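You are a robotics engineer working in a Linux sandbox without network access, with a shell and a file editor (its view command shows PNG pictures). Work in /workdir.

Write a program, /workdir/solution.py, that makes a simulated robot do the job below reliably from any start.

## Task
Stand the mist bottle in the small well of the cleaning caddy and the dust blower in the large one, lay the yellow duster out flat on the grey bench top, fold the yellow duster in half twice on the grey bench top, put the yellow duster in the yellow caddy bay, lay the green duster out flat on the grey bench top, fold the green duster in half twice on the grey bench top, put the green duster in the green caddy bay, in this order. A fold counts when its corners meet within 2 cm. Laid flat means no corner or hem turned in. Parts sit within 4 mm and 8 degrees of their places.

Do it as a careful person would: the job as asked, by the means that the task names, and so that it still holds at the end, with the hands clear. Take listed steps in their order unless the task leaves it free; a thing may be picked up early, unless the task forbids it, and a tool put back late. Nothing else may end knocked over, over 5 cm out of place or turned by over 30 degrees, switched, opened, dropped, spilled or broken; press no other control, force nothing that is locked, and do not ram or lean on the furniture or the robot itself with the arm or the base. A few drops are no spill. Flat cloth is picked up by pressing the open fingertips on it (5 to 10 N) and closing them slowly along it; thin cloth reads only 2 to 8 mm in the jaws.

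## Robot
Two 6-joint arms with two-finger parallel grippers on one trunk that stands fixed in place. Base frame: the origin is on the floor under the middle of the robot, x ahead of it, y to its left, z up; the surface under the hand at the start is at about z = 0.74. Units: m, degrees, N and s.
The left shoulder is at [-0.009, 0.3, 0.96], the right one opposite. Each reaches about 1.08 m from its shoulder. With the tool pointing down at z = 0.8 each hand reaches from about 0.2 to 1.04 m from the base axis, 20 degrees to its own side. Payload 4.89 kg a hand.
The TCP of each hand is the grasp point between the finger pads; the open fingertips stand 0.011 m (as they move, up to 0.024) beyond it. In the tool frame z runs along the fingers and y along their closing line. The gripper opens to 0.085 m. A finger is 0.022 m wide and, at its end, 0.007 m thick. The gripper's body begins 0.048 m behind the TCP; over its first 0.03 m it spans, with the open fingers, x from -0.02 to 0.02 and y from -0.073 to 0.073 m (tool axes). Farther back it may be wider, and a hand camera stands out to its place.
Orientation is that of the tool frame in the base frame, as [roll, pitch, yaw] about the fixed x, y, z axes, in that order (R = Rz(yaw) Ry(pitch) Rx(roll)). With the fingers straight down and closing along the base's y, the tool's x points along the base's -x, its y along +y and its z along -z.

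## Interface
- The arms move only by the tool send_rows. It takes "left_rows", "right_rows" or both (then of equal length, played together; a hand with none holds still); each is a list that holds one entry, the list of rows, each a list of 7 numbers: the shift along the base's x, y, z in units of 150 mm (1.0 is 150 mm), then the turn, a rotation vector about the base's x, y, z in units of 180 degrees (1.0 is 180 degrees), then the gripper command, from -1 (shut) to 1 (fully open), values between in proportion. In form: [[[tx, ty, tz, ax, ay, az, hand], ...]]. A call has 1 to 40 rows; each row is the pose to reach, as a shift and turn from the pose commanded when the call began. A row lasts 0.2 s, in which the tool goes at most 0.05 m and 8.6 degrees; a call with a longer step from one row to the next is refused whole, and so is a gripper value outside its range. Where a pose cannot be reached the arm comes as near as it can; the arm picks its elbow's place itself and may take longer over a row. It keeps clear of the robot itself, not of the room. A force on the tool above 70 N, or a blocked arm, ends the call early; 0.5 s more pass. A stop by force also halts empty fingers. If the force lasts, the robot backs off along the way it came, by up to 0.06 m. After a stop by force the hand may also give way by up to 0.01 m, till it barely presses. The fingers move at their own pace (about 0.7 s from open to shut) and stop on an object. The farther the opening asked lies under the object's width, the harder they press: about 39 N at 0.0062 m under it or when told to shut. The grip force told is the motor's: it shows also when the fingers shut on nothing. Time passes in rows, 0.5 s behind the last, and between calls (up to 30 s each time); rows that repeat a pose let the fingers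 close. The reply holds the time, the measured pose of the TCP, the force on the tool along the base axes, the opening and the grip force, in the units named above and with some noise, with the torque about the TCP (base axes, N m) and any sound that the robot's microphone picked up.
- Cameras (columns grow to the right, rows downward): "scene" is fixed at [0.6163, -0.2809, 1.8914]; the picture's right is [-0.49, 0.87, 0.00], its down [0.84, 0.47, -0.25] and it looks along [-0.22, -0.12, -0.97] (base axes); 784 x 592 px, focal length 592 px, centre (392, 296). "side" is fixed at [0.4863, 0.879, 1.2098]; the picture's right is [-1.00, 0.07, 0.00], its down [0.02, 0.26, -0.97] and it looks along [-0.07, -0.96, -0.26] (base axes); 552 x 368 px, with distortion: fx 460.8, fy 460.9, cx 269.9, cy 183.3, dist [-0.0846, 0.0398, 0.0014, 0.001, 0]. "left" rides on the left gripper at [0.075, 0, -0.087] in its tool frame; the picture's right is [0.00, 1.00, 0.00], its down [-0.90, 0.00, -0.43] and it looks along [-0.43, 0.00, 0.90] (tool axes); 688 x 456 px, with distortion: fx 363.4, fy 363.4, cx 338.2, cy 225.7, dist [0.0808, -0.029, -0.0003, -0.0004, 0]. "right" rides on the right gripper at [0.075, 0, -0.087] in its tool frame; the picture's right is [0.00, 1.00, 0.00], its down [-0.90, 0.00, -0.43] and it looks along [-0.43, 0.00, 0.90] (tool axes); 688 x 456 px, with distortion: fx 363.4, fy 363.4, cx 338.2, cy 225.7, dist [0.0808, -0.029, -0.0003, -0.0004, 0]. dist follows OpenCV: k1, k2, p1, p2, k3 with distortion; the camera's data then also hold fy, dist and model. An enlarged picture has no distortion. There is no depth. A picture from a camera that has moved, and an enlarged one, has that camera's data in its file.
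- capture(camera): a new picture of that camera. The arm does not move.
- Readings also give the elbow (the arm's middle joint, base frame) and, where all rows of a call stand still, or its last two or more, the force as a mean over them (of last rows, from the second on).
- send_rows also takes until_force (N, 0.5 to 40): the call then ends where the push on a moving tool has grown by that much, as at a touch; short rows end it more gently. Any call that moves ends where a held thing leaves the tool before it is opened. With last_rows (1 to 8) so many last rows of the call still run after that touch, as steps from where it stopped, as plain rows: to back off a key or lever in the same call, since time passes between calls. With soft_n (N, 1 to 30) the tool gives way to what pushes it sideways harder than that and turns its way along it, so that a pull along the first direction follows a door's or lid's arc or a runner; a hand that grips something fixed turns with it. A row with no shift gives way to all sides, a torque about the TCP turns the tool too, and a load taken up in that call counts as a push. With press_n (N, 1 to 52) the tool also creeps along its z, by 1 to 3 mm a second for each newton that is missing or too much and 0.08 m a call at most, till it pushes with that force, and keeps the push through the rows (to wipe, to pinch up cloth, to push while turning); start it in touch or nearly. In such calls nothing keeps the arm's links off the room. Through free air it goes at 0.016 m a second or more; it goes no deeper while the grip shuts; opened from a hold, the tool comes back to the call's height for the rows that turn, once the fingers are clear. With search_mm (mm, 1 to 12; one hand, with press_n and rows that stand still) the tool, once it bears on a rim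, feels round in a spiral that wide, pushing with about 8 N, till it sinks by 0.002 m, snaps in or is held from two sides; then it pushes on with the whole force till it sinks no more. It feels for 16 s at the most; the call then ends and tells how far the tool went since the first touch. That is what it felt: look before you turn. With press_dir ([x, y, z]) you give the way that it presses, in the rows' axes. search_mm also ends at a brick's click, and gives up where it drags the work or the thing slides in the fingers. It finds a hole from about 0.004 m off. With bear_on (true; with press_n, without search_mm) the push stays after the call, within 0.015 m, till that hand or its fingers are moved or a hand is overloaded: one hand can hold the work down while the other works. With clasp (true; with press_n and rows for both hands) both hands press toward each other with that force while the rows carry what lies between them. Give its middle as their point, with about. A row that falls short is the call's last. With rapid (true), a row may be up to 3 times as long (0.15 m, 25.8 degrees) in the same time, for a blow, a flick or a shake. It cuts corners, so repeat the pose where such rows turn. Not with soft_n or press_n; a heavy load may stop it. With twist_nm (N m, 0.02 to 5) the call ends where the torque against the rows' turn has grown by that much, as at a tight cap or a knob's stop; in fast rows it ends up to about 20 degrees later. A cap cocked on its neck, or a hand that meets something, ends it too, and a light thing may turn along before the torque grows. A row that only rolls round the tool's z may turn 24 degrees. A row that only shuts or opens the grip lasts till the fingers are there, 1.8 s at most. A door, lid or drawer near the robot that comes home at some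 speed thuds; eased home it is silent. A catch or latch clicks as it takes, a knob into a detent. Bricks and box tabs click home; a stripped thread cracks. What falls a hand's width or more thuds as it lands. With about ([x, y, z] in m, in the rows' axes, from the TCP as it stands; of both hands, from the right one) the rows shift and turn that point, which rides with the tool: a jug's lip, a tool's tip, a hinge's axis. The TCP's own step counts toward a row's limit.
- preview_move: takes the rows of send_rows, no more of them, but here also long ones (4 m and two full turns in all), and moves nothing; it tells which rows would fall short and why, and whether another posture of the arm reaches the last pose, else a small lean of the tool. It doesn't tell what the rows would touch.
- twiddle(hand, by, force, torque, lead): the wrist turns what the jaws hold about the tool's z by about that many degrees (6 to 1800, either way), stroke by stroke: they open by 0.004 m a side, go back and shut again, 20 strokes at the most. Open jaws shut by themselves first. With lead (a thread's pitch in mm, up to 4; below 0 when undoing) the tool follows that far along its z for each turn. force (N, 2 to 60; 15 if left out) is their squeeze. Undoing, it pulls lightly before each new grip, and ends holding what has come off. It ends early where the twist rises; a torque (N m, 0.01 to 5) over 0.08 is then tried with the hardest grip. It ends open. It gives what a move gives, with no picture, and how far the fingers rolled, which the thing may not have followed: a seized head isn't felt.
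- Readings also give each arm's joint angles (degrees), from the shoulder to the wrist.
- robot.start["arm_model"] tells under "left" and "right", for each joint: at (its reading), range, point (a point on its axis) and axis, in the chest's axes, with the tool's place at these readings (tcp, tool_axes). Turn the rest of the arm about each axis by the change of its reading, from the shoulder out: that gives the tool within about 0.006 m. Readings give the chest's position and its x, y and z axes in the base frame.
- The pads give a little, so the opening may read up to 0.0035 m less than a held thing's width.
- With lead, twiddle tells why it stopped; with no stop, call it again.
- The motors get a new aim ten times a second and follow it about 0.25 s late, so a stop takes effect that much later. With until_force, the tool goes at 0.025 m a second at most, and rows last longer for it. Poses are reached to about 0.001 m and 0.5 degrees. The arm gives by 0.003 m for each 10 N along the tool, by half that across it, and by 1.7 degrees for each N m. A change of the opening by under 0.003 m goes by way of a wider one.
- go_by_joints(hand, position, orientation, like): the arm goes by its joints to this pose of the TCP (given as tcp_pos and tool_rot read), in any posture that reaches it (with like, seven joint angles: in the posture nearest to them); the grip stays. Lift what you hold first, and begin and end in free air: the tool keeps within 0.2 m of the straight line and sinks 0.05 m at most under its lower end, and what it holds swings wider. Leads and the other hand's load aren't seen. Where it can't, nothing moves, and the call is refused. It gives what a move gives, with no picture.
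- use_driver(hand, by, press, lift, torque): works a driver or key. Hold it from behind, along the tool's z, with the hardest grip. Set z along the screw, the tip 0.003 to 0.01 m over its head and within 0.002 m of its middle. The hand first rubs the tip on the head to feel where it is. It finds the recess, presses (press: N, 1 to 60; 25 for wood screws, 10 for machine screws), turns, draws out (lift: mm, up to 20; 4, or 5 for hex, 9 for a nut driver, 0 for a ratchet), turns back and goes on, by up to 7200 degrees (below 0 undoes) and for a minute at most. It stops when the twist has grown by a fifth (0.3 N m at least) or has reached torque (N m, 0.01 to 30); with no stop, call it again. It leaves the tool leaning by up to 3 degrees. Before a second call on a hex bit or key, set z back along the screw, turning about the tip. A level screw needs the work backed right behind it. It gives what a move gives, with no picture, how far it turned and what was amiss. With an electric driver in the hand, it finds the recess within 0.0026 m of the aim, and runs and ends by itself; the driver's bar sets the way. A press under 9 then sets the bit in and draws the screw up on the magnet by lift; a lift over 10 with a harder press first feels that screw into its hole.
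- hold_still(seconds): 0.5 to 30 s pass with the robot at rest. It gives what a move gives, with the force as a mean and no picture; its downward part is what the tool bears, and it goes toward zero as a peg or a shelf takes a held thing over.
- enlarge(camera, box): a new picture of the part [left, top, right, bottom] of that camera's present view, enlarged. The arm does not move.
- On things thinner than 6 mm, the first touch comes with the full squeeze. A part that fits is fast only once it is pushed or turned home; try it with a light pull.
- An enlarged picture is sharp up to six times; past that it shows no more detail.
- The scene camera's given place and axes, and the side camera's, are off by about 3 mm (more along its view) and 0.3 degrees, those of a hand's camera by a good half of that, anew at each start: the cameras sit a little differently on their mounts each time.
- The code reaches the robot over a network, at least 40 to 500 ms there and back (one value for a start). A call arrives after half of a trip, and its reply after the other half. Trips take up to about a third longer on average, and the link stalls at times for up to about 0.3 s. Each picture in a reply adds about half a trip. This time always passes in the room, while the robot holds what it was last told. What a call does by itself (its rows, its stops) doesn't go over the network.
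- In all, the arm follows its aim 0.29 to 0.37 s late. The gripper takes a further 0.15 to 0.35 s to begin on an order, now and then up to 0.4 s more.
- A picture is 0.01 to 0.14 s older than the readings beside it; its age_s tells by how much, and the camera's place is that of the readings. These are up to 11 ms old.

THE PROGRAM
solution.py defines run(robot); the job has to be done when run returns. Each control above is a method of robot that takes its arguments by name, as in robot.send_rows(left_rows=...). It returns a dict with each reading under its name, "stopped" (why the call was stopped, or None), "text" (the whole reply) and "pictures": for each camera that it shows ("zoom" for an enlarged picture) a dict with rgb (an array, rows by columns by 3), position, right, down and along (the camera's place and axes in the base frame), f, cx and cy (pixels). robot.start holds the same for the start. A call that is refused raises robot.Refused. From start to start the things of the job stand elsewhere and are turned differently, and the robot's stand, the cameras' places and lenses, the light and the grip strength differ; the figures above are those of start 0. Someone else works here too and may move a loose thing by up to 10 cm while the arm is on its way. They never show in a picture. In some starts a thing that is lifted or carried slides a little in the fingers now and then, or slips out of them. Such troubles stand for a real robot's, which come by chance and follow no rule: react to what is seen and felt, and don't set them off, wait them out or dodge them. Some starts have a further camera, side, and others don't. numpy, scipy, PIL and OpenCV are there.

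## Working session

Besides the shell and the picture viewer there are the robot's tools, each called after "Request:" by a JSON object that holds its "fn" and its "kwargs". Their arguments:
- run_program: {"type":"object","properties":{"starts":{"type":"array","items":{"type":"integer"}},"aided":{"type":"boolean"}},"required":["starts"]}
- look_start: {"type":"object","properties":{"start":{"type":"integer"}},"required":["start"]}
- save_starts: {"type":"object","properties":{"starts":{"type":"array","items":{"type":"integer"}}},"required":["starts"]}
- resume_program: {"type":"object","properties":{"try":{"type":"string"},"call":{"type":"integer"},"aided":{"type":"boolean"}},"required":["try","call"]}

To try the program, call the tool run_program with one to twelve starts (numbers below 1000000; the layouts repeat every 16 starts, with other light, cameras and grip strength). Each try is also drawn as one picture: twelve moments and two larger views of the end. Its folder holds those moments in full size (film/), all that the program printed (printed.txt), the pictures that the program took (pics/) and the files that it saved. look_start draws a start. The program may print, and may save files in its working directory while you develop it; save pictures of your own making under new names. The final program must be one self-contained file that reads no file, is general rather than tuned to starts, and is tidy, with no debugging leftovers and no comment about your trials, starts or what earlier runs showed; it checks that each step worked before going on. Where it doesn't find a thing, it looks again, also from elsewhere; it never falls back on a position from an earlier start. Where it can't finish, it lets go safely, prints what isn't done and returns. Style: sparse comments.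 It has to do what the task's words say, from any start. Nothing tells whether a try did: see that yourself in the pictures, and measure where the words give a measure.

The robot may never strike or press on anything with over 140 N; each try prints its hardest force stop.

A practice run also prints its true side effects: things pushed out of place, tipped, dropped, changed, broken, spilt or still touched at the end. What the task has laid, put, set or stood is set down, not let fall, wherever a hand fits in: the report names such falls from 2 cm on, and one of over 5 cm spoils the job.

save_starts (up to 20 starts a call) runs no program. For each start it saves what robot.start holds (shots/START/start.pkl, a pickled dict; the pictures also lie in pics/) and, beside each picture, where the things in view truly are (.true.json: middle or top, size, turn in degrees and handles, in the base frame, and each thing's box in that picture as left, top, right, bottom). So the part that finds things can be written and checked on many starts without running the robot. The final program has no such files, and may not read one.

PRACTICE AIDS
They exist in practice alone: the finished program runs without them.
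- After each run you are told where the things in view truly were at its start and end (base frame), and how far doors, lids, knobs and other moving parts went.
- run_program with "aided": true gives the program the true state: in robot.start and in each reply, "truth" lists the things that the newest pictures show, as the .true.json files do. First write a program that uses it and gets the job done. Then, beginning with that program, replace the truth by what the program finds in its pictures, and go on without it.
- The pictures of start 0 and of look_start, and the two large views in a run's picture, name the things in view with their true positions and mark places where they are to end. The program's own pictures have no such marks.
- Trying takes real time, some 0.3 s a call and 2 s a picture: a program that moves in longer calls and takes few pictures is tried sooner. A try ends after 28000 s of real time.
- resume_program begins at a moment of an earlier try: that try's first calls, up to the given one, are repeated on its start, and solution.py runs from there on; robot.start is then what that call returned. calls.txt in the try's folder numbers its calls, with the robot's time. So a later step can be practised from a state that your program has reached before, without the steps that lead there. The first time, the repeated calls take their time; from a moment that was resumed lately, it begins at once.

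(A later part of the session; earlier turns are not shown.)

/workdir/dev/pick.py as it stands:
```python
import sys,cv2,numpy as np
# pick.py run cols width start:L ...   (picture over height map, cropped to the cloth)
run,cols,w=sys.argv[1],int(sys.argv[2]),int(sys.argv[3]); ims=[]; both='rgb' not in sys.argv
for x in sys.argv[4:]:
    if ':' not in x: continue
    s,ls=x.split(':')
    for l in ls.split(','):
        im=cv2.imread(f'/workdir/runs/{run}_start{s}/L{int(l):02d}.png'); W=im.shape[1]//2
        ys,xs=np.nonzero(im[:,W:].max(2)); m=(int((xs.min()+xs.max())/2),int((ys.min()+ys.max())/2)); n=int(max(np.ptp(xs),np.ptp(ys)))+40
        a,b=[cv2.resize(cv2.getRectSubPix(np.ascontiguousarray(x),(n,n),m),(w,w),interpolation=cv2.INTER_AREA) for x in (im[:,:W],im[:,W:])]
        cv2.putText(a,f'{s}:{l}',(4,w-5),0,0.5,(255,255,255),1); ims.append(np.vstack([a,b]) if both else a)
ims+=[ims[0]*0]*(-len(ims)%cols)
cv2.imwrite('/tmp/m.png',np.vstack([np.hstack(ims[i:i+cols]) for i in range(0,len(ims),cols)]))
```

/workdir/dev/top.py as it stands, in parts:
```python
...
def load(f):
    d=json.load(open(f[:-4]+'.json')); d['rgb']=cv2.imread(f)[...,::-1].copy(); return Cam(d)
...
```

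```bash
cd /workdir; cat /tmp/D.py; python3 /tmp/D.py 032 3 620 '400:F23' '404:F10,F22' '414:F09,F19' '418:F10' '406:F18' '422:F15' '403:F16'
```

```text
import sys,glob,os
from PIL import Image,ImageDraw
run=sys.argv[1]; cols=int(sys.argv[2]); w=int(sys.argv[3]); fs=[]
for a in sys.argv[4:]:
    s,pat=a.split(':')
    for p in pat.split(','): fs+=sorted(glob.glob(f'runs/{run}_start{s}/{p}.png'))
ims=[]
for f in fs:
    im=Image.open(f).convert('RGB'); im=im.resize((w,int(w*im.height/im.width))); ImageDraw.Draw(im).text((4,4),f.split('start')[1],fill=(255,0,0)); ims.append(im)
h=max(i.height for i in ims); M=Image.new('RGB',(cols*w,h*((len(ims)+cols-1)//cols)))
for i,im in enumerate(ims): M.paste(im,(i%cols*w,i//cols*h))
M.save('/tmp/m.png')
```

View /tmp/m.png

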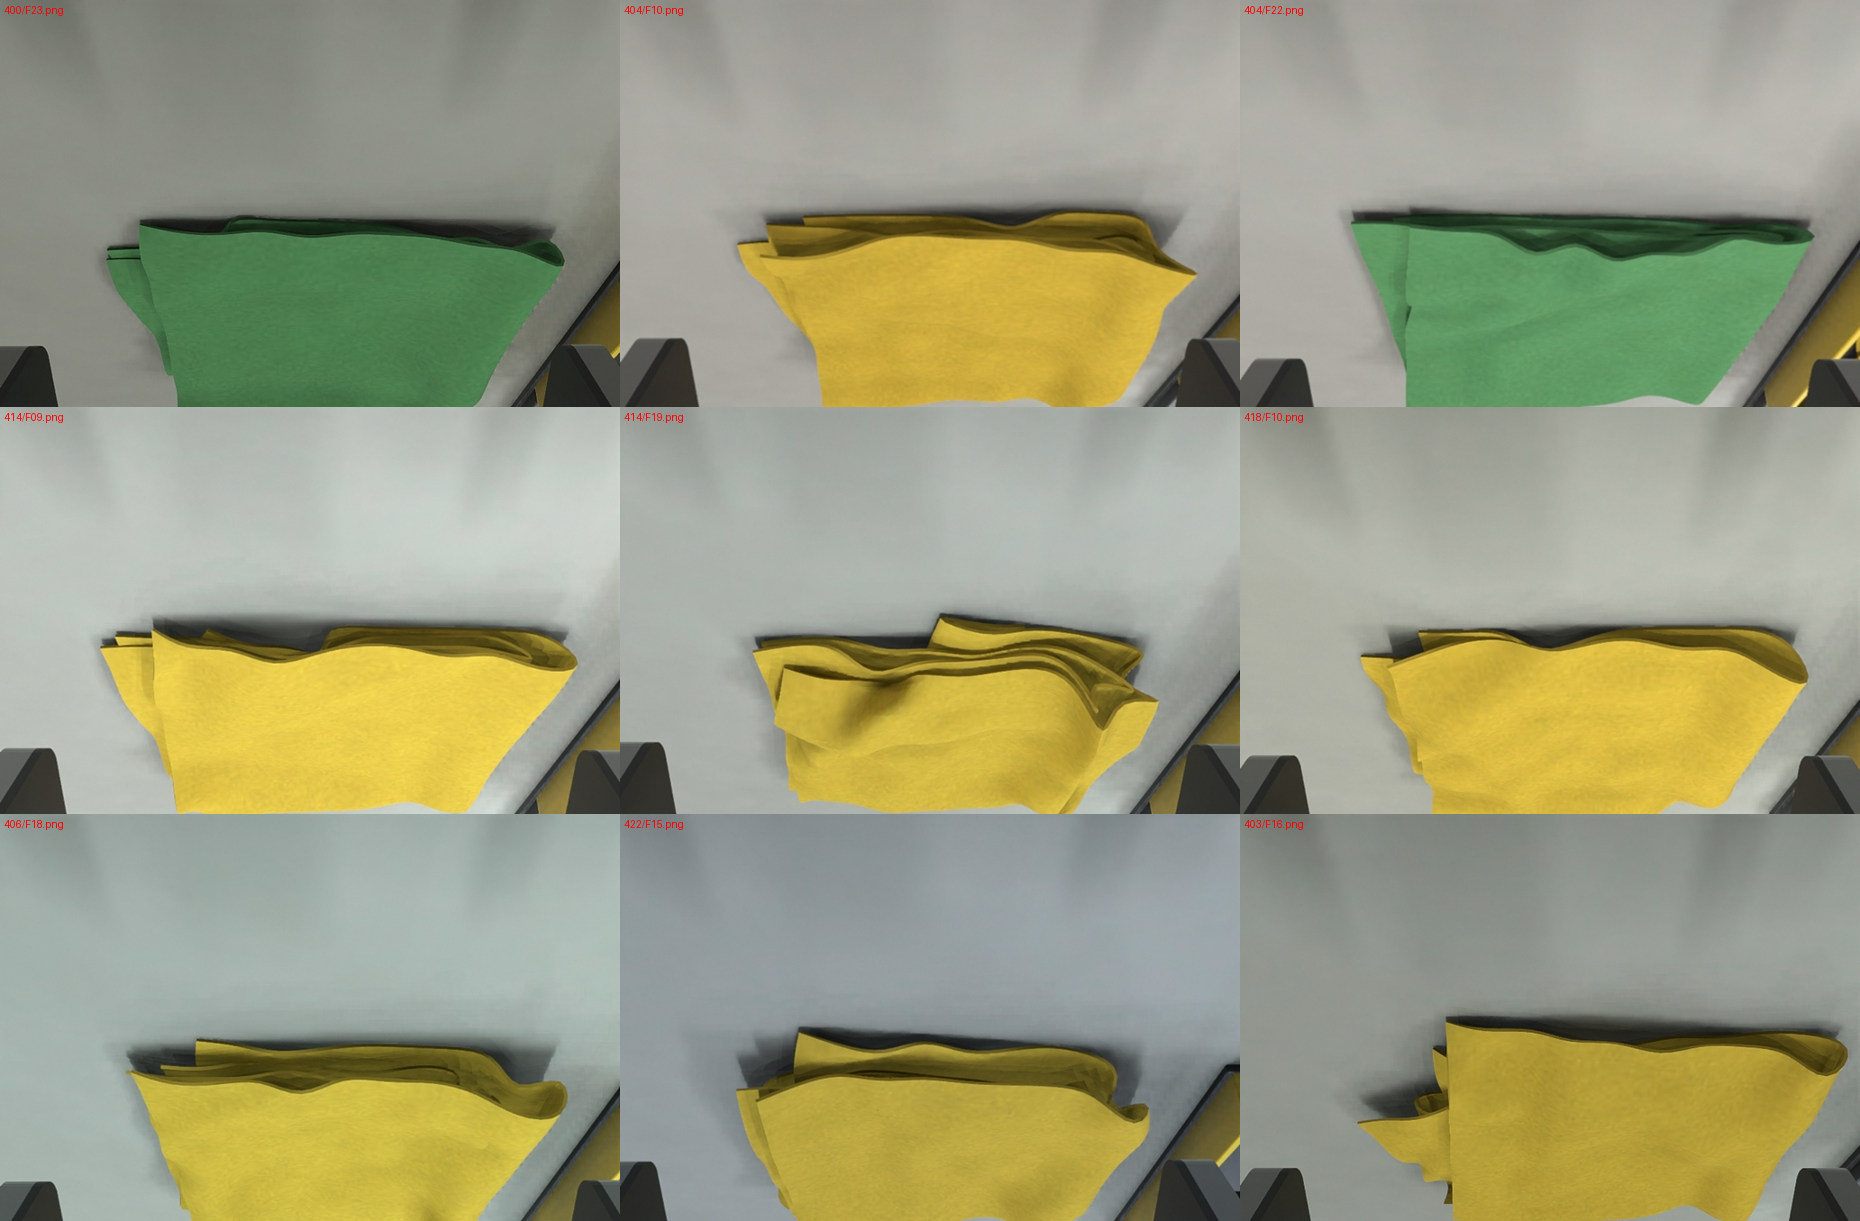

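```bash
cd /workdir; python3 - <<'E'
import pickle,glob,numpy as np,json
for d in sorted(glob.glob('shots/*'),key=lambda x:int(x.split('/')[1]))[:24]:
    s=pickle.load(open(d+'/start.pkl','rb')); p=s['pictures']
    print(d.split('/')[1],np.round(p['scene']['position'],2),np.round(p['scene']['along'],2),round(p['scene']['f']),p['scene']['rgb'].shape[:2],'R',round(p['right']['f']),p['right']['rgb'].shape[:2],round(p['right']['cx']),np.round(p['right'].get('dist',[0])[:2],2),'side' in p and np.round(p['side']['position'],2))
E
grep -n "def body" -B22 -A22 dev/lib.py; grep -n "^class Picture" -A50 dev/lib.py; ls runs/032_start422 runs/032_start422/film; ls runs/032_start422/pics | head
```

```text
0 [ 0.62 -0.28  1.89] [-0.22 -0.12 -0.97] 592 (592, 784) R 363 (456, 688) 338 [ 0.08 -0.03] [0.49 0.88 1.21]
1 [ 0.37 -0.23  1.99] [-0.   -0.12 -0.99] 502 (592, 784) R 363 (456, 688) 338 [ 0.08 -0.03] [0.52 0.71 1.18]
2 [ 0.47 -0.34  1.93] [-0.12 -0.04 -0.99] 659 (592, 784) R 363 (456, 688) 338 [ 0.08 -0.03] [0.6  0.59 1.12]
3 [ 0.47 -0.57  1.99] [-0.05  0.12 -0.99] 438 (592, 784) R 363 (456, 688) 338 [ 0.08 -0.03] [0.53 0.62 1.25]
4 [ 0.79 -0.5   1.84] [-0.35  0.03 -0.94] 698 (592, 784) R 363 (456, 688) 338 [ 0.08 -0.03] [0.42 0.47 1.25]
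5 [ 0.13 -0.26  2.05] [ 0.24 -0.13 -0.96] 736 (592, 784) R 363 (456, 688) 338 [ 0.08 -0.03] [0.64 0.84 1.34]
6 [0.31 0.   1.86] [ 0.07 -0.29 -0.95] 483 (592, 784) R 363 (456, 688) 338 [ 0.08 -0.03] [0.29 0.61 1.26]
7 [ 0.57 -0.48  2.25] [-0.11  0.02 -0.99] 813 (592, 784) R 363 (456, 688) 338 [ 0.08 -0.03] [0.89 0.32 1.26]
8 [ 0.27 -0.44  2.23] [ 0.1   0.06 -0.99] 813 (592, 784) R 363 (456, 688) 338 [ 0.08 -0.03] [0.58 0.52 1.07]
9 [ 0.51 -0.37  1.9 ] [-0.12 -0.06 -0.99] 627 (592, 784) R 363 (456, 688) 338 [ 0.08 -0.03] [0.39 0.81 1.29]
10 [ 0.52 -0.17  2.25] [-0.07 -0.05 -1.  ] 744 (592, 784) R 363 (456, 688) 338 [ 0.08 -0.03] [0.16 0.96 1.32]
11 [ 0.57 -0.58  2.3 ] [-0.08  0.15 -0.99] 661 (592, 784) R 363 (456, 688) 338 [ 0.08 -0.03] [0.26 0.73 1.09]
12 [ 0.37 -0.51  1.93] [ 0.    0.23 -0.97] 481 (592, 784) R 363 (456, 688) 338 [ 0.08 -0.03] [0.27 0.69 1.33]
13 [ 0.53 -0.4   1.98] [-0.13  0.01 -0.99] 567 (592, 784) R 363 (456, 688) 338 [ 0.08 -0.03] [0.69 0.9  1.36]
14 [ 0.61 -0.55  1.88] [-0.18  0.08 -0.98] 593 (592, 784) R 363 (456, 688) 338 [ 0.08 -0.03] [0.71 0.45 1.08]
15 [ 0.3  -0.34  2.3 ] [ 0.1  -0.03 -1.  ] 813 (592, 784) R 363 (456, 688) 338 [ 0.08 -0.03] [0.65 0.59 1.11]
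93-    joints = np.array([c, c - 0.1 * w, c - 0.1 * w - 0.134 * across])
94-    return (joints + SHOULDER) * m, norm(joints[2]), np.degrees(np.arctan2(cross(-w, x) @ z, -w @ x))
95-
96-
97-def stretch(hand, p, R):
98-    return wrist(hand, p, R)[1:]
99-
100-
101-def placed(balls, p, R):
102-    return np.c_[p + balls[:, :3] @ R.T, balls[:, 3]]
103-
104-
105-def gripper(p, R, opening=0.0):
106-    """Balls (x, y, z, radius) that stand for a gripper with its camera."""
107-    w, end = opening / 2, tip(opening)
108-    finger = [(-0.005, w + 0.004, end - 0.006, 0.008), (0.005, w + 0.004, end - 0.006, 0.008), (0, w + 0.004, end - 0.018, 0.012),
109-              (0, w + 0.008, end - 0.038, 0.015), (0, 0.017 + 0.85 * w, -0.045, 0.018), (0, 0.049 + 0.2 * w, -0.073, 0.017)]
110-    rest = [(0, 0, -0.07, 0.028), (0.08, 0, -0.1, 0.028), (-0.043, 0, -0.093, 0.026)]
111-    rest += [(0, 0, z, 0.045) for z in (-0.105, -0.14, -0.18, -0.22, -0.26)]
112-    return placed(np.array(finger + [(x, -y, z, r) for x, y, z, r in finger] + rest), p, R)
113-
114-
115:def body(hand, p, R, opening=0.0):
116-    """Balls that stand for a gripper and its arm."""
117-    joints, span, _ = wrist(hand, p, R)
118-    shoulder = SHOULDER * vec(1, -SIDE[hand], 1)
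119-    u = unit(joints[2] - shoulder)
120-    bend = np.sqrt(max(0.0, 0.409 ** 2 - (span / 2) ** 2))
121-    chain = [*joints, (joints[2] + shoulder) / 2 + bend * unit(UP - u[2] * u)]
122-    links = np.vstack([np.linspace(a, b, n, endpoint=False) for a, b, n in zip(chain, chain[1:], (2, 3, 7))])
123-    aside = 1.45 * (joints[1] - joints[2])
124-    upper = np.linspace(chain[3] + aside, shoulder + aside, 4)[:3]
125-    links = np.vstack([links, joints[1] + 0.2 * (joints[1] - joints[0]), chain[3], chain[3] + aside / 2, upper])
126-    return np.vstack([gripper(p, R, opening), np.c_[links, np.full(len(links), 0.058)]])
127-
128-
129-def gap(a, b):
130-    return float((np.linalg.norm(a[:, None, :3] - b[None, :, :3], axis=2) - a[:, None, 3] - b[None, :, 3]).min())
131-
132-
133-def block(middle, size, yaw, top, rounding=0.0):
134-    return [middle[0], middle[1], size[0] / 2, size[1] / 2, *way(yaw)[:2], top, rounding]
135-
136-
137-def frame(middle, size, yaw, top, thick):
180:class Picture:
181-    def __init__(self, data):
182-        self.data = data
183-        self.rgb = data['rgb']
184-        self.pos = np.array(data['position'], float)
185-        self.axes = np.array([data['right'], data['down'], data['along']], float)
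186-        self.f = vec(data['f'], data.get('fy', data['f']))
187-        self.centre = vec(data['cx'], data['cy'])
188-        self.dist = np.array(data.get('dist', np.zeros(5)), float)
189-        self.K = np.array([[self.f[0], 0, self.centre[0]], [0, self.f[1], self.centre[1]], [0, 0, 1]])
190-
191-    def project(self, points):
192-        q = (np.asarray(points) - self.pos) @ self.axes.T
193-        n = np.clip(q[..., :2] / np.maximum(q[..., 2:], 1e-3), -1.4, 1.4)
194-        if self.dist.any():
195-            k1, k2, p1, p2, _ = self.dist
196-            x, y = n[..., 0], n[..., 1]
197-            r2 = x * x + y * y
198-            k = 1 + k1 * r2 + k2 * r2 * r2
199-            n = np.stack([x * k + 2 * p1 * x * y + p2 * (r2 + 2 * x * x),
200-                          y * k + p1 * (r2 + 2 * y * y) + 2 * p2 * x * y], -1)
201-        return n * self.f + self.centre
202-
203-    def ray(self, uv):
204-        uv = np.asarray(uv, float)
205-        n = cv2.undistortPoints(uv.reshape(-1, 1, 2), self.K, self.dist).reshape(-1, 2)
206-        return (np.c_[n, np.ones(len(n))] @ self.axes).reshape(uv.shape[:-1] + (3,))
207-
208-    def onto(self, uv, z):
209-        d = self.ray(uv)
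210-        return self.pos + d * ((z - self.pos[2]) / d[..., 2])[..., None]
211-
212-    def warp(self, rays, size):
213-        """The picture seen along rays @ (column, row, 1); black where it does not reach."""
214-        H = np.linalg.inv(self.axes @ rays)
215-        maps = cv2.initUndistortRectifyMap(self.K, self.dist, H, np.eye(3), size, cv2.CV_32FC1)
216-        x, y, z = (a * np.arange(size[0]) + b * np.arange(size[1])[:, None] + c for a, b, c in self.axes @ rays)
217-        return cv2.remap(self.rgb, *maps, cv2.INTER_LINEAR) * (np.maximum(np.abs(x), np.abs(y)) < 1.3 * z)[..., None]
218-
219-    def flat(self, grid, z):
220-        """The picture laid on a level raster at height z."""
221-        return self.warp(np.c_[(0, -grid.res, 0), (-grid.res, 0, 0), at(grid.high, z) - self.pos], grid.shape[::-1])
222-
223-    def balanced(self):
224-        """The picture with its light greys made neutral and of one brightness."""
225-        pixels = self.rgb[::4, ::4].reshape(-1, 3).astype(np.float32)
226-        grey = pixels[np.ptp(pixels, axis=1) < 0.27 * pixels.max(1)]
227-        light = grey[grey.sum(1) >= np.percentile(grey.sum(1), 70)] if len(grey) else pixels + 1
228-        return Picture({**self.data, 'rgb': np.clip(self.rgb * (170 / np.median(light, 0)), 0, 255).astype(np.uint8)})
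229-
230-    def toward(self, point, half, n):
runs/032_start422:
F06.pkl
F06.png
F15.pkl
F15.png
L01.pkl
L01.png
L02.pkl
L02.png
L03.pkl
L03.png
L04.pkl
L04.png
L05.pkl
L05.png
L06.pkl
L06.png
L07.pkl
L07.png
L08.pkl
L08.png
L09.pkl
L09.png
L10.pkl
L10.png
L11.pkl
L11.png
L12.pkl
L12.png
L13.pkl
L13.png
L14.pkl
L14.png
L15.pkl
L15.png
L16.pkl
L16.png
L17.pkl
L17.png
L18.pkl
L18.png
L19.pkl
L19.png
L20.pkl
L20.png
L21.pkl
L21.png
L22.pkl
L22.png
L23.pkl
L23.png
L24.pkl
L24.png
L25.pkl
L25.png
L26.pkl
L26.png
L27.pkl
L27.png
calls.txt
film
film.png
log.txt
pics
printed.txt
solution.py

runs/032_start422/film:
00_0s.png
01_30s.png
02_73s.png
03_101s.png
04_143s.png
05_180s.png
06_256s.png
07_323s.png
08_456s.png
09_569s.png
10_746s.png
11_808s.png
000_left.json
000_left.png
000_right.json
000_right.png
000_scene.json
000_scene.png
000_side.json
000_side.png
002_left.json
002_left.png
```

```bash
cd /workdir; for r in $(ls runs | cut -c1-3 | sort -u | tail -24); do n=$(ls -d runs/${r}_* | wc -l); echo -n "$r n=$n "; for d in $(ls -d runs/${r}_* | head -3); do grep -oE '^\[[0-9]+\|[0-9]+\|c[0-9]+\]' $d/log.txt 2>/dev/null| tail -1 | tr '\n' ' '; done; echo; done; grep -n "def coloured" -A14 dev/sight.py; grep -n "^class Grid" -A22 dev/lib.py dev/sight.py | cut -c1-150; nproc; uptime
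```

```text
009 n=1 
010 n=1 
011 n=1 [156|136|c42] 
012 n=12 
013 n=10 [204|739|c87] [215|745|c107] [217|872|c91] 
014 n=12 [269|637|c115] [291|671|c126] [281|600|c104] 
015 n=12 [286|1171|c116] [324|1170|c143] [306|1175|c119] 
016 n=6 [28|29|c17] [3|2|c1] [28|28|c17] 
017 n=12 [650|1973|c293] [511|1635|c248] [537|1713|c235] 
018 n=12 [662|2063|c311] [635|2067|c265] [796|2112|c357] 
019 n=12 [802|1913|c306] [1003|2109|c460] [936|1985|c476] 
020 n=12 [551|1235|c243] [162|407|c72] [483|1200|c205] 
021 n=8 [8|8|c5] [8|9|c5] [8|8|c5] 
022 n=8 [8|8|c5] [8|11|c5] [7|8|c5] 
023 n=12 [196|308|c72] [341|474|c128] [163|258|c78] 
024 n=12 [1088|3052|c403] [1024|3034|c448] [1232|3220|c477] 
025 n=12 [522|1807|c247] [515|1858|c208] [574|1961|c262] 
026 n=1 
027 n=1 
028 n=12 [694|1926|c297] [682|1997|c281] [640|1942|c278] 
029 n=12 [639|2695|c281] [831|2426|c376] [855|2233|c377] 
030 n=12 [459|1831|c222] [295|1667|c150] [385|1799|c196] 
031 n=12 [1047|4394|c488] [1105|4588|c503] [898|4315|c470] 
032 n=12 [823|2971|c342] [701|2931|c361] [779|2943|c358] 
dev/lib.py:240:class Grid:
dev/lib.py-241-    """A level raster seen from above: rows run toward -x, columns toward -y."""
dev/lib.py-242-
dev/lib.py-243-    def __init__(self, low, high, res):
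dev/lib.py-244-        self.res, self.high = res, vec(high[0], high[1])
dev/lib.py-245-        self.shape = tuple(np.ceil((self.high - np.asarray(low)[:2]) / res).astype(int))
dev/lib.py-246-
dev/lib.py-247-    def points(self, z):
dev/lib.py-248-        r, c = np.indices(self.shape, np.float32)
dev/lib.py-249-        return np.stack([self.high[0] - r * self.res, self.high[1] - c * self.res, np.full_like(r, z)], -1)
dev/lib.py-250-
dev/lib.py-251-    def cell(self, p):
dev/lib.py-252-        """Column and row."""
dev/lib.py-253-        return ((self.high - np.asarray(p)[..., :2]) / self.res)[..., ::-1]
dev/lib.py-254-
dev/lib.py-255-    def place(self, cell):
dev/lib.py-256-        return self.high - np.asarray(cell, float)[..., ::-1] * self.res
dev/lib.py-257-
dev/lib.py-258-
dev/lib.py-259-def blur(image, sigma):
dev/lib.py-260-    return cv2.GaussianBlur(image, (0, 0), sigma)
dev/lib.py-261-
dev/lib.py-262-
2
 15:54:37 up  3:54,  0 users,  load average: 0.08, 0.07, 0.08
```

```bash
cd /workdir; python3 dev/pick.py 032 4 470 409:3,4,5,6,9,10,11,12,13,14,15,16 416:5,6,7,8,9,10 402:19,20 rgb; grep -E "MISHAP|TIGHT" runs/032_start413/log.txt | cut -c1-420; grep caddy runs/032_start413/log.txt runs/032_start403/log.txt | cut -c1-120
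```

```text
[64|335|c29] MISHAP the cloth is not in the fingers left [0.8589, 0.081, 0.7722] [179.8, 0.1, 143.2] F[-0.1, -0.17, 2.38] w=0.0057 ff=31.6 right [0.7784, 0.0064, 0.7677] [-179.6, 24.1, -152.3] F[0.06, -0.67, 3.03] w=0.0 ff=25.4
[715|2920|c343] MISHAP stopped in row 14 (right hand): the held thing left the tool; the commanded pose is now the measured one left [0.5595, 0.3907, 0.9994] [179.7, -0.3, -180.0] F[-0.9, -0.3, 0.1] w=0.0853 ff=0.0 right [0.8172, 0.0183, 1.1021] [170.7, 15.0, -164.9] F[-0.8, -1.0, -1.0] w=0.0002 ff=25.5
runs/032_start413/log.txt:[6|20|c6] caddy 0.7658 [0.486,-0.204,0.74] 0.05033
runs/032_start413/log.txt:[441|1881|c209] caddy 0.695 [0.476,-0.2,0.74] -0.4436
runs/032_start413/log.txt:[459|1913|c222] caddy 0.7931 [0.477,-0.201,0.74] -0.6664
runs/032_start403/log.txt:[7|20|c6] caddy 0.7823 [0.489,-0.205,0.74] 0.01765
```

View /tmp/m.png

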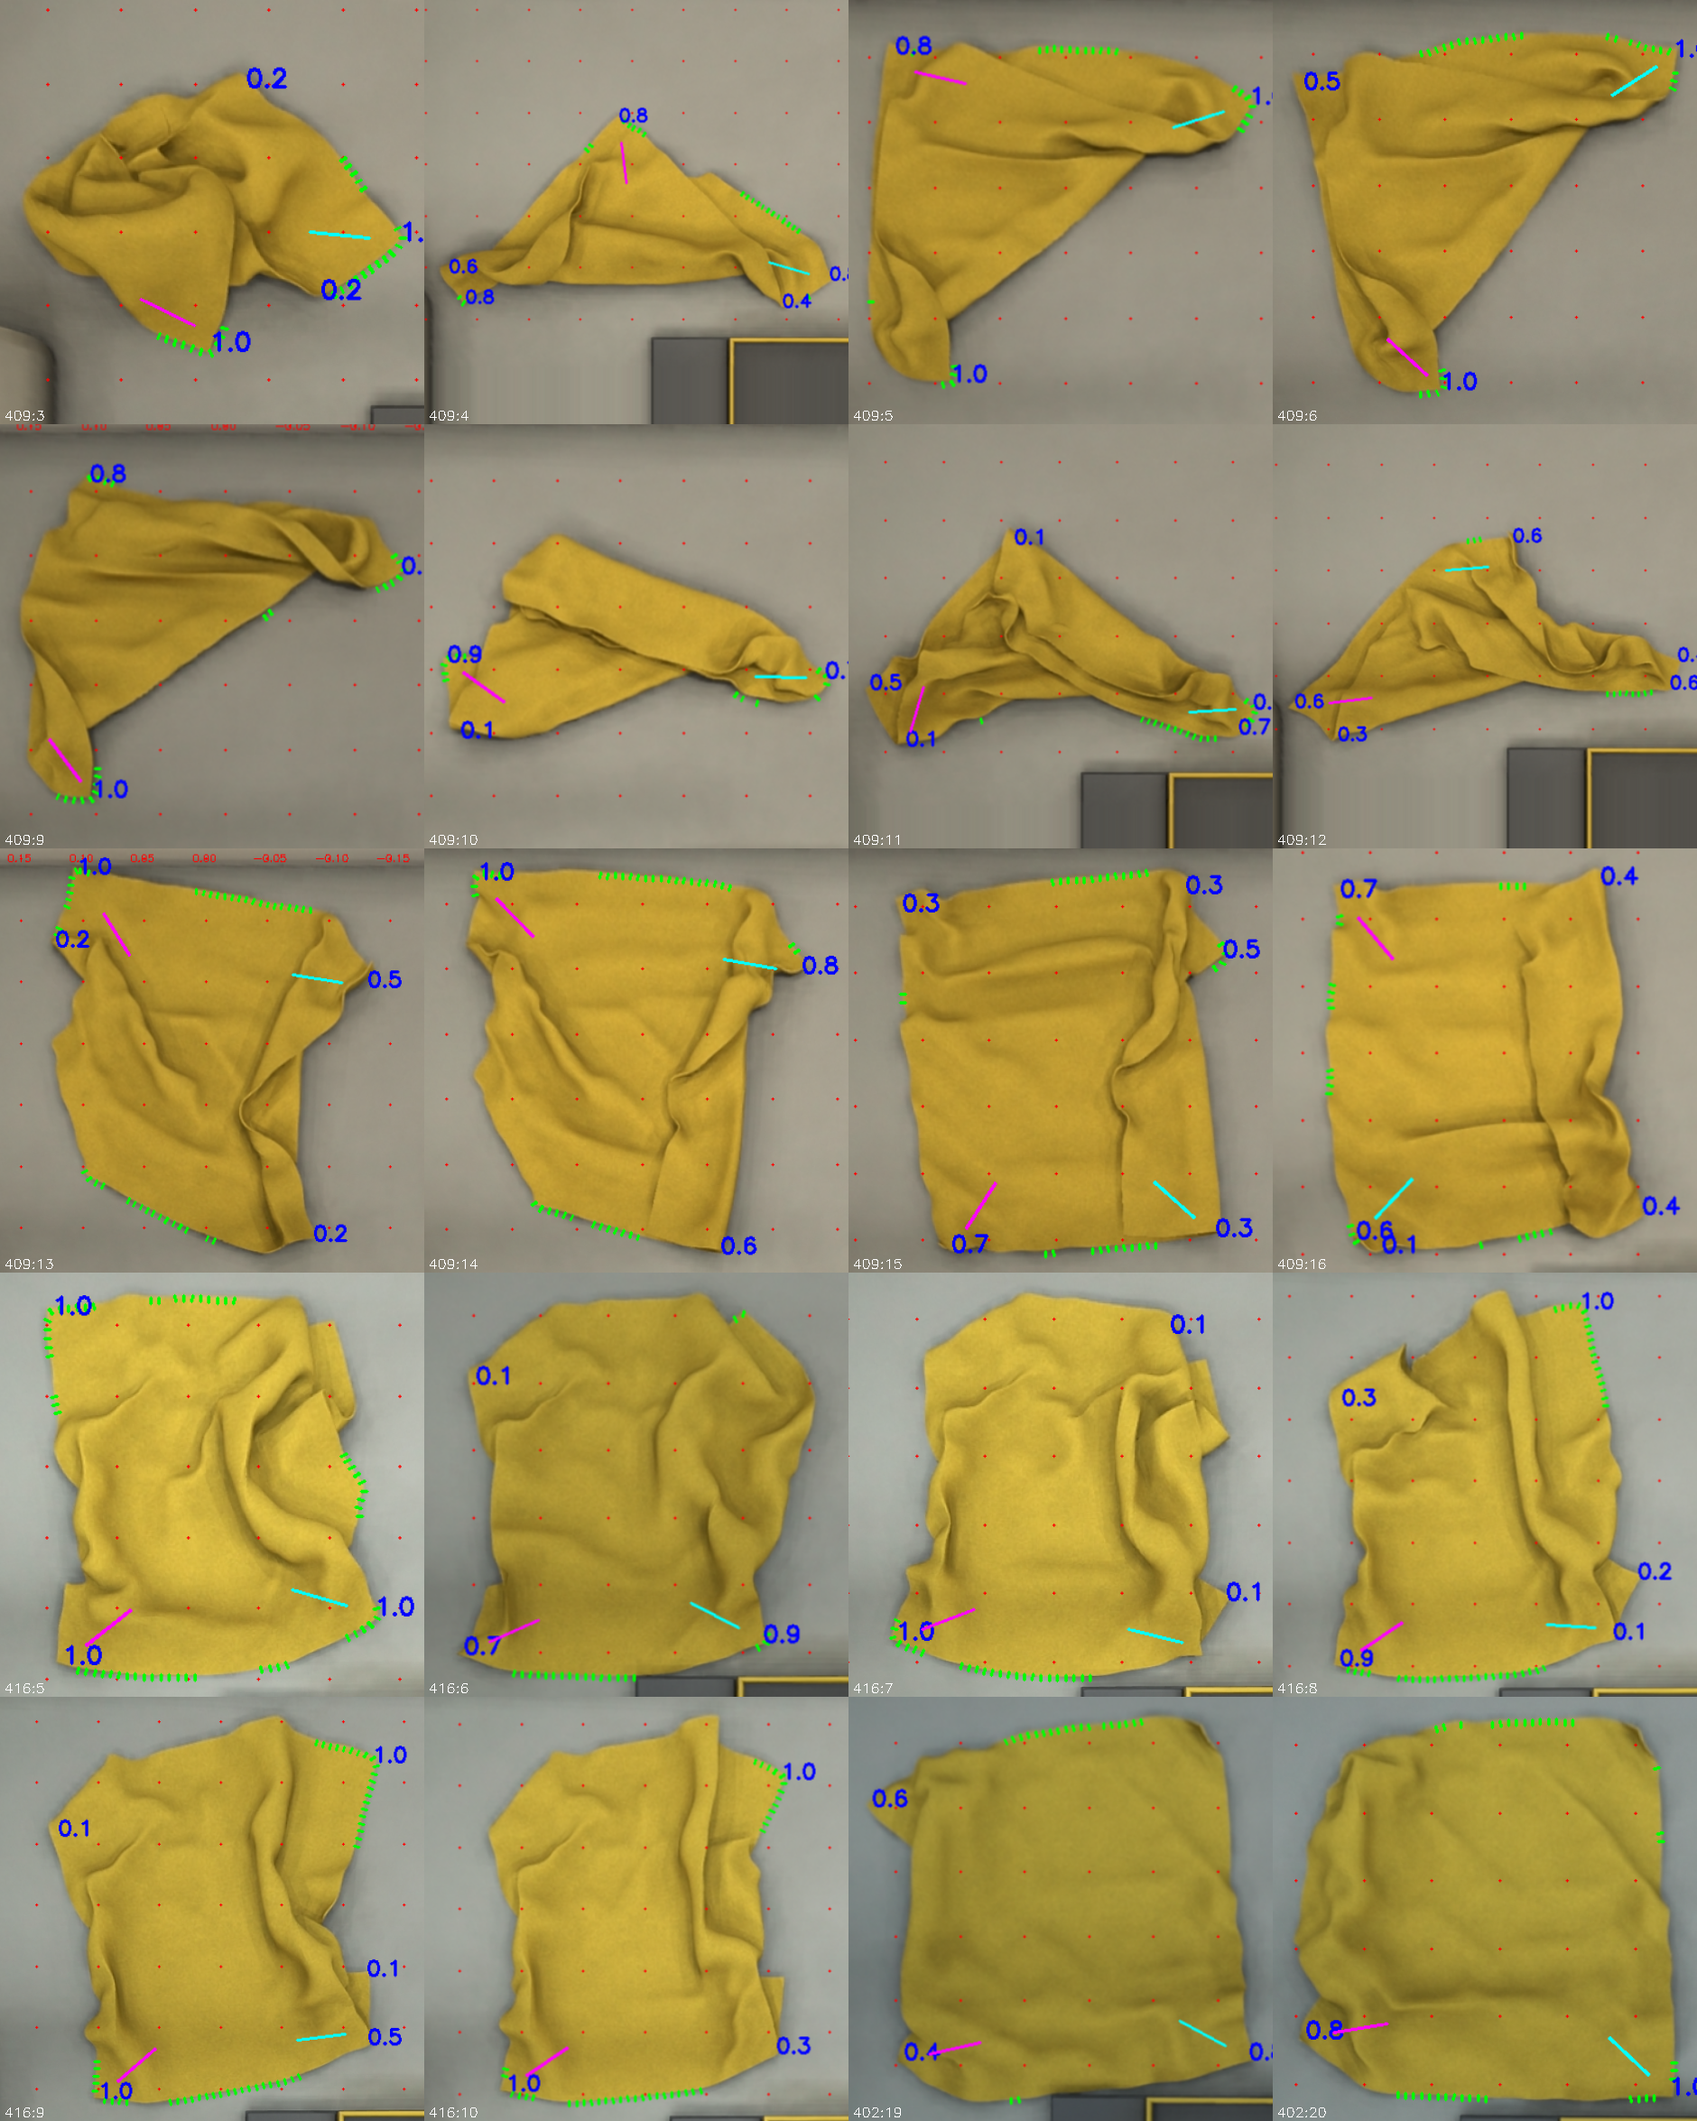

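```bash
cd /workdir; grep -n "def coloured" -A12 dev/*.py | grep -E "^dev/(lib|sight|cloth)\.py" | cut -c1-170; grep -n "def reaching" -A14 dev/lib.py; sed -n 244,262p dev/cloth.py; grep -n "^def down" -A5 dev/lib.py; grep -n "self.near" dev/seat.py dev/hands.py
```

```text
dev/lib.py:275:def coloured(rgb, colour):
dev/lib.py-276-    low, high, least = HUES[colour]
dev/lib.py-277-    h, s, v = cv2.split(cv2.cvtColor(rgb, cv2.COLOR_RGB2HSV))
dev/lib.py-278-    return ((h.astype(int) - low) % 180 <= (high - low) % 180) & (s > least) & (v > 20)
dev/lib.py-279-
dev/lib.py-280-
dev/lib.py-281-def shade(rgb):
dev/lib.py-282-    return np.log(cv2.cvtColor(rgb, cv2.COLOR_RGB2GRAY).astype(np.float32) + 4)
dev/lib.py-283-
dev/lib.py-284-
dev/lib.py-285-def grain(rgb):
dev/lib.py-286-    """The fine texture along the rows, at an even contrast."""
dev/lib.py-287-    g = blur(shade(rgb), 0.7)
165:def reaching(hand, p, R, limit=0.8):
166-    """R, leaned away from the shoulder as far as it takes to reach p."""
167-    axis = way(outward(hand, p) - 90)
168-    for lean in range(0, 62, 2):
169-        S = turn(axis, lean) @ R
170-        if stretch(hand, p, S)[0] < limit:
171-            break
172-    return S
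173-
174-
175-def touching(p, R, opening, z=FELT):
176-    """The TCP's place when the fingertips stand on height z round p."""
177-    return at(p, z + 0.011 * abs(R[2, 0])) - R[:, 2] * tip(opening)
178-
179-
                    for f in np.linspace(0, 1, 8)[1:]] for h, d in inner.items()}, press_n=4)
        for h in inner: log('unpinched', state(a, h))  #D

    def holding(self, hand):
        return self.a.grip[hand] == SHUT and self.a.width(hand) > 0.00025

    def check(self, hands, stopped=None):
        if stopped or not all(map(self.holding, hands)):
            raise Mishap(stopped or 'the cloth is not in the fingers')

    def carry(self, *steps, **options):
        self.check(steps[0], self.a.move({h: [s[h] for s in steps] for h in steps[0]}, **options))

    def tips(self, hand):
        return self.a.pos(hand) + self.a.rot(hand)[:, 2] * tip(0)

    @staticmethod
    def held(hand, q, R):
        """A pose like R that puts the shut fingertips at q."""
70:def down(yaw=0.0, lean=0.0, toward=None):
71-    """Tool pointing down, its fingertips leaning toward a heading (by default away from its camera)."""
72-    R = turn(UP, yaw) @ np.diag([-1.0, 1.0, -1.0])
73-    return turn(way((yaw if toward is None else toward) - 90), lean) @ R
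74-
75-
dev/seat.py:120:        place = vec(self.near + 0.1, self.mid + self.chance.uniform(-0.12, 0.02), 0)
dev/hands.py:75:        self.caddy = self.near = self.wall = None
dev/hands.py:111:        self.near = max((pose.p + pose.R @ vec(BAY[0], y, 0))[0] for y in (-0.135, 0.135)) + 0.001
```

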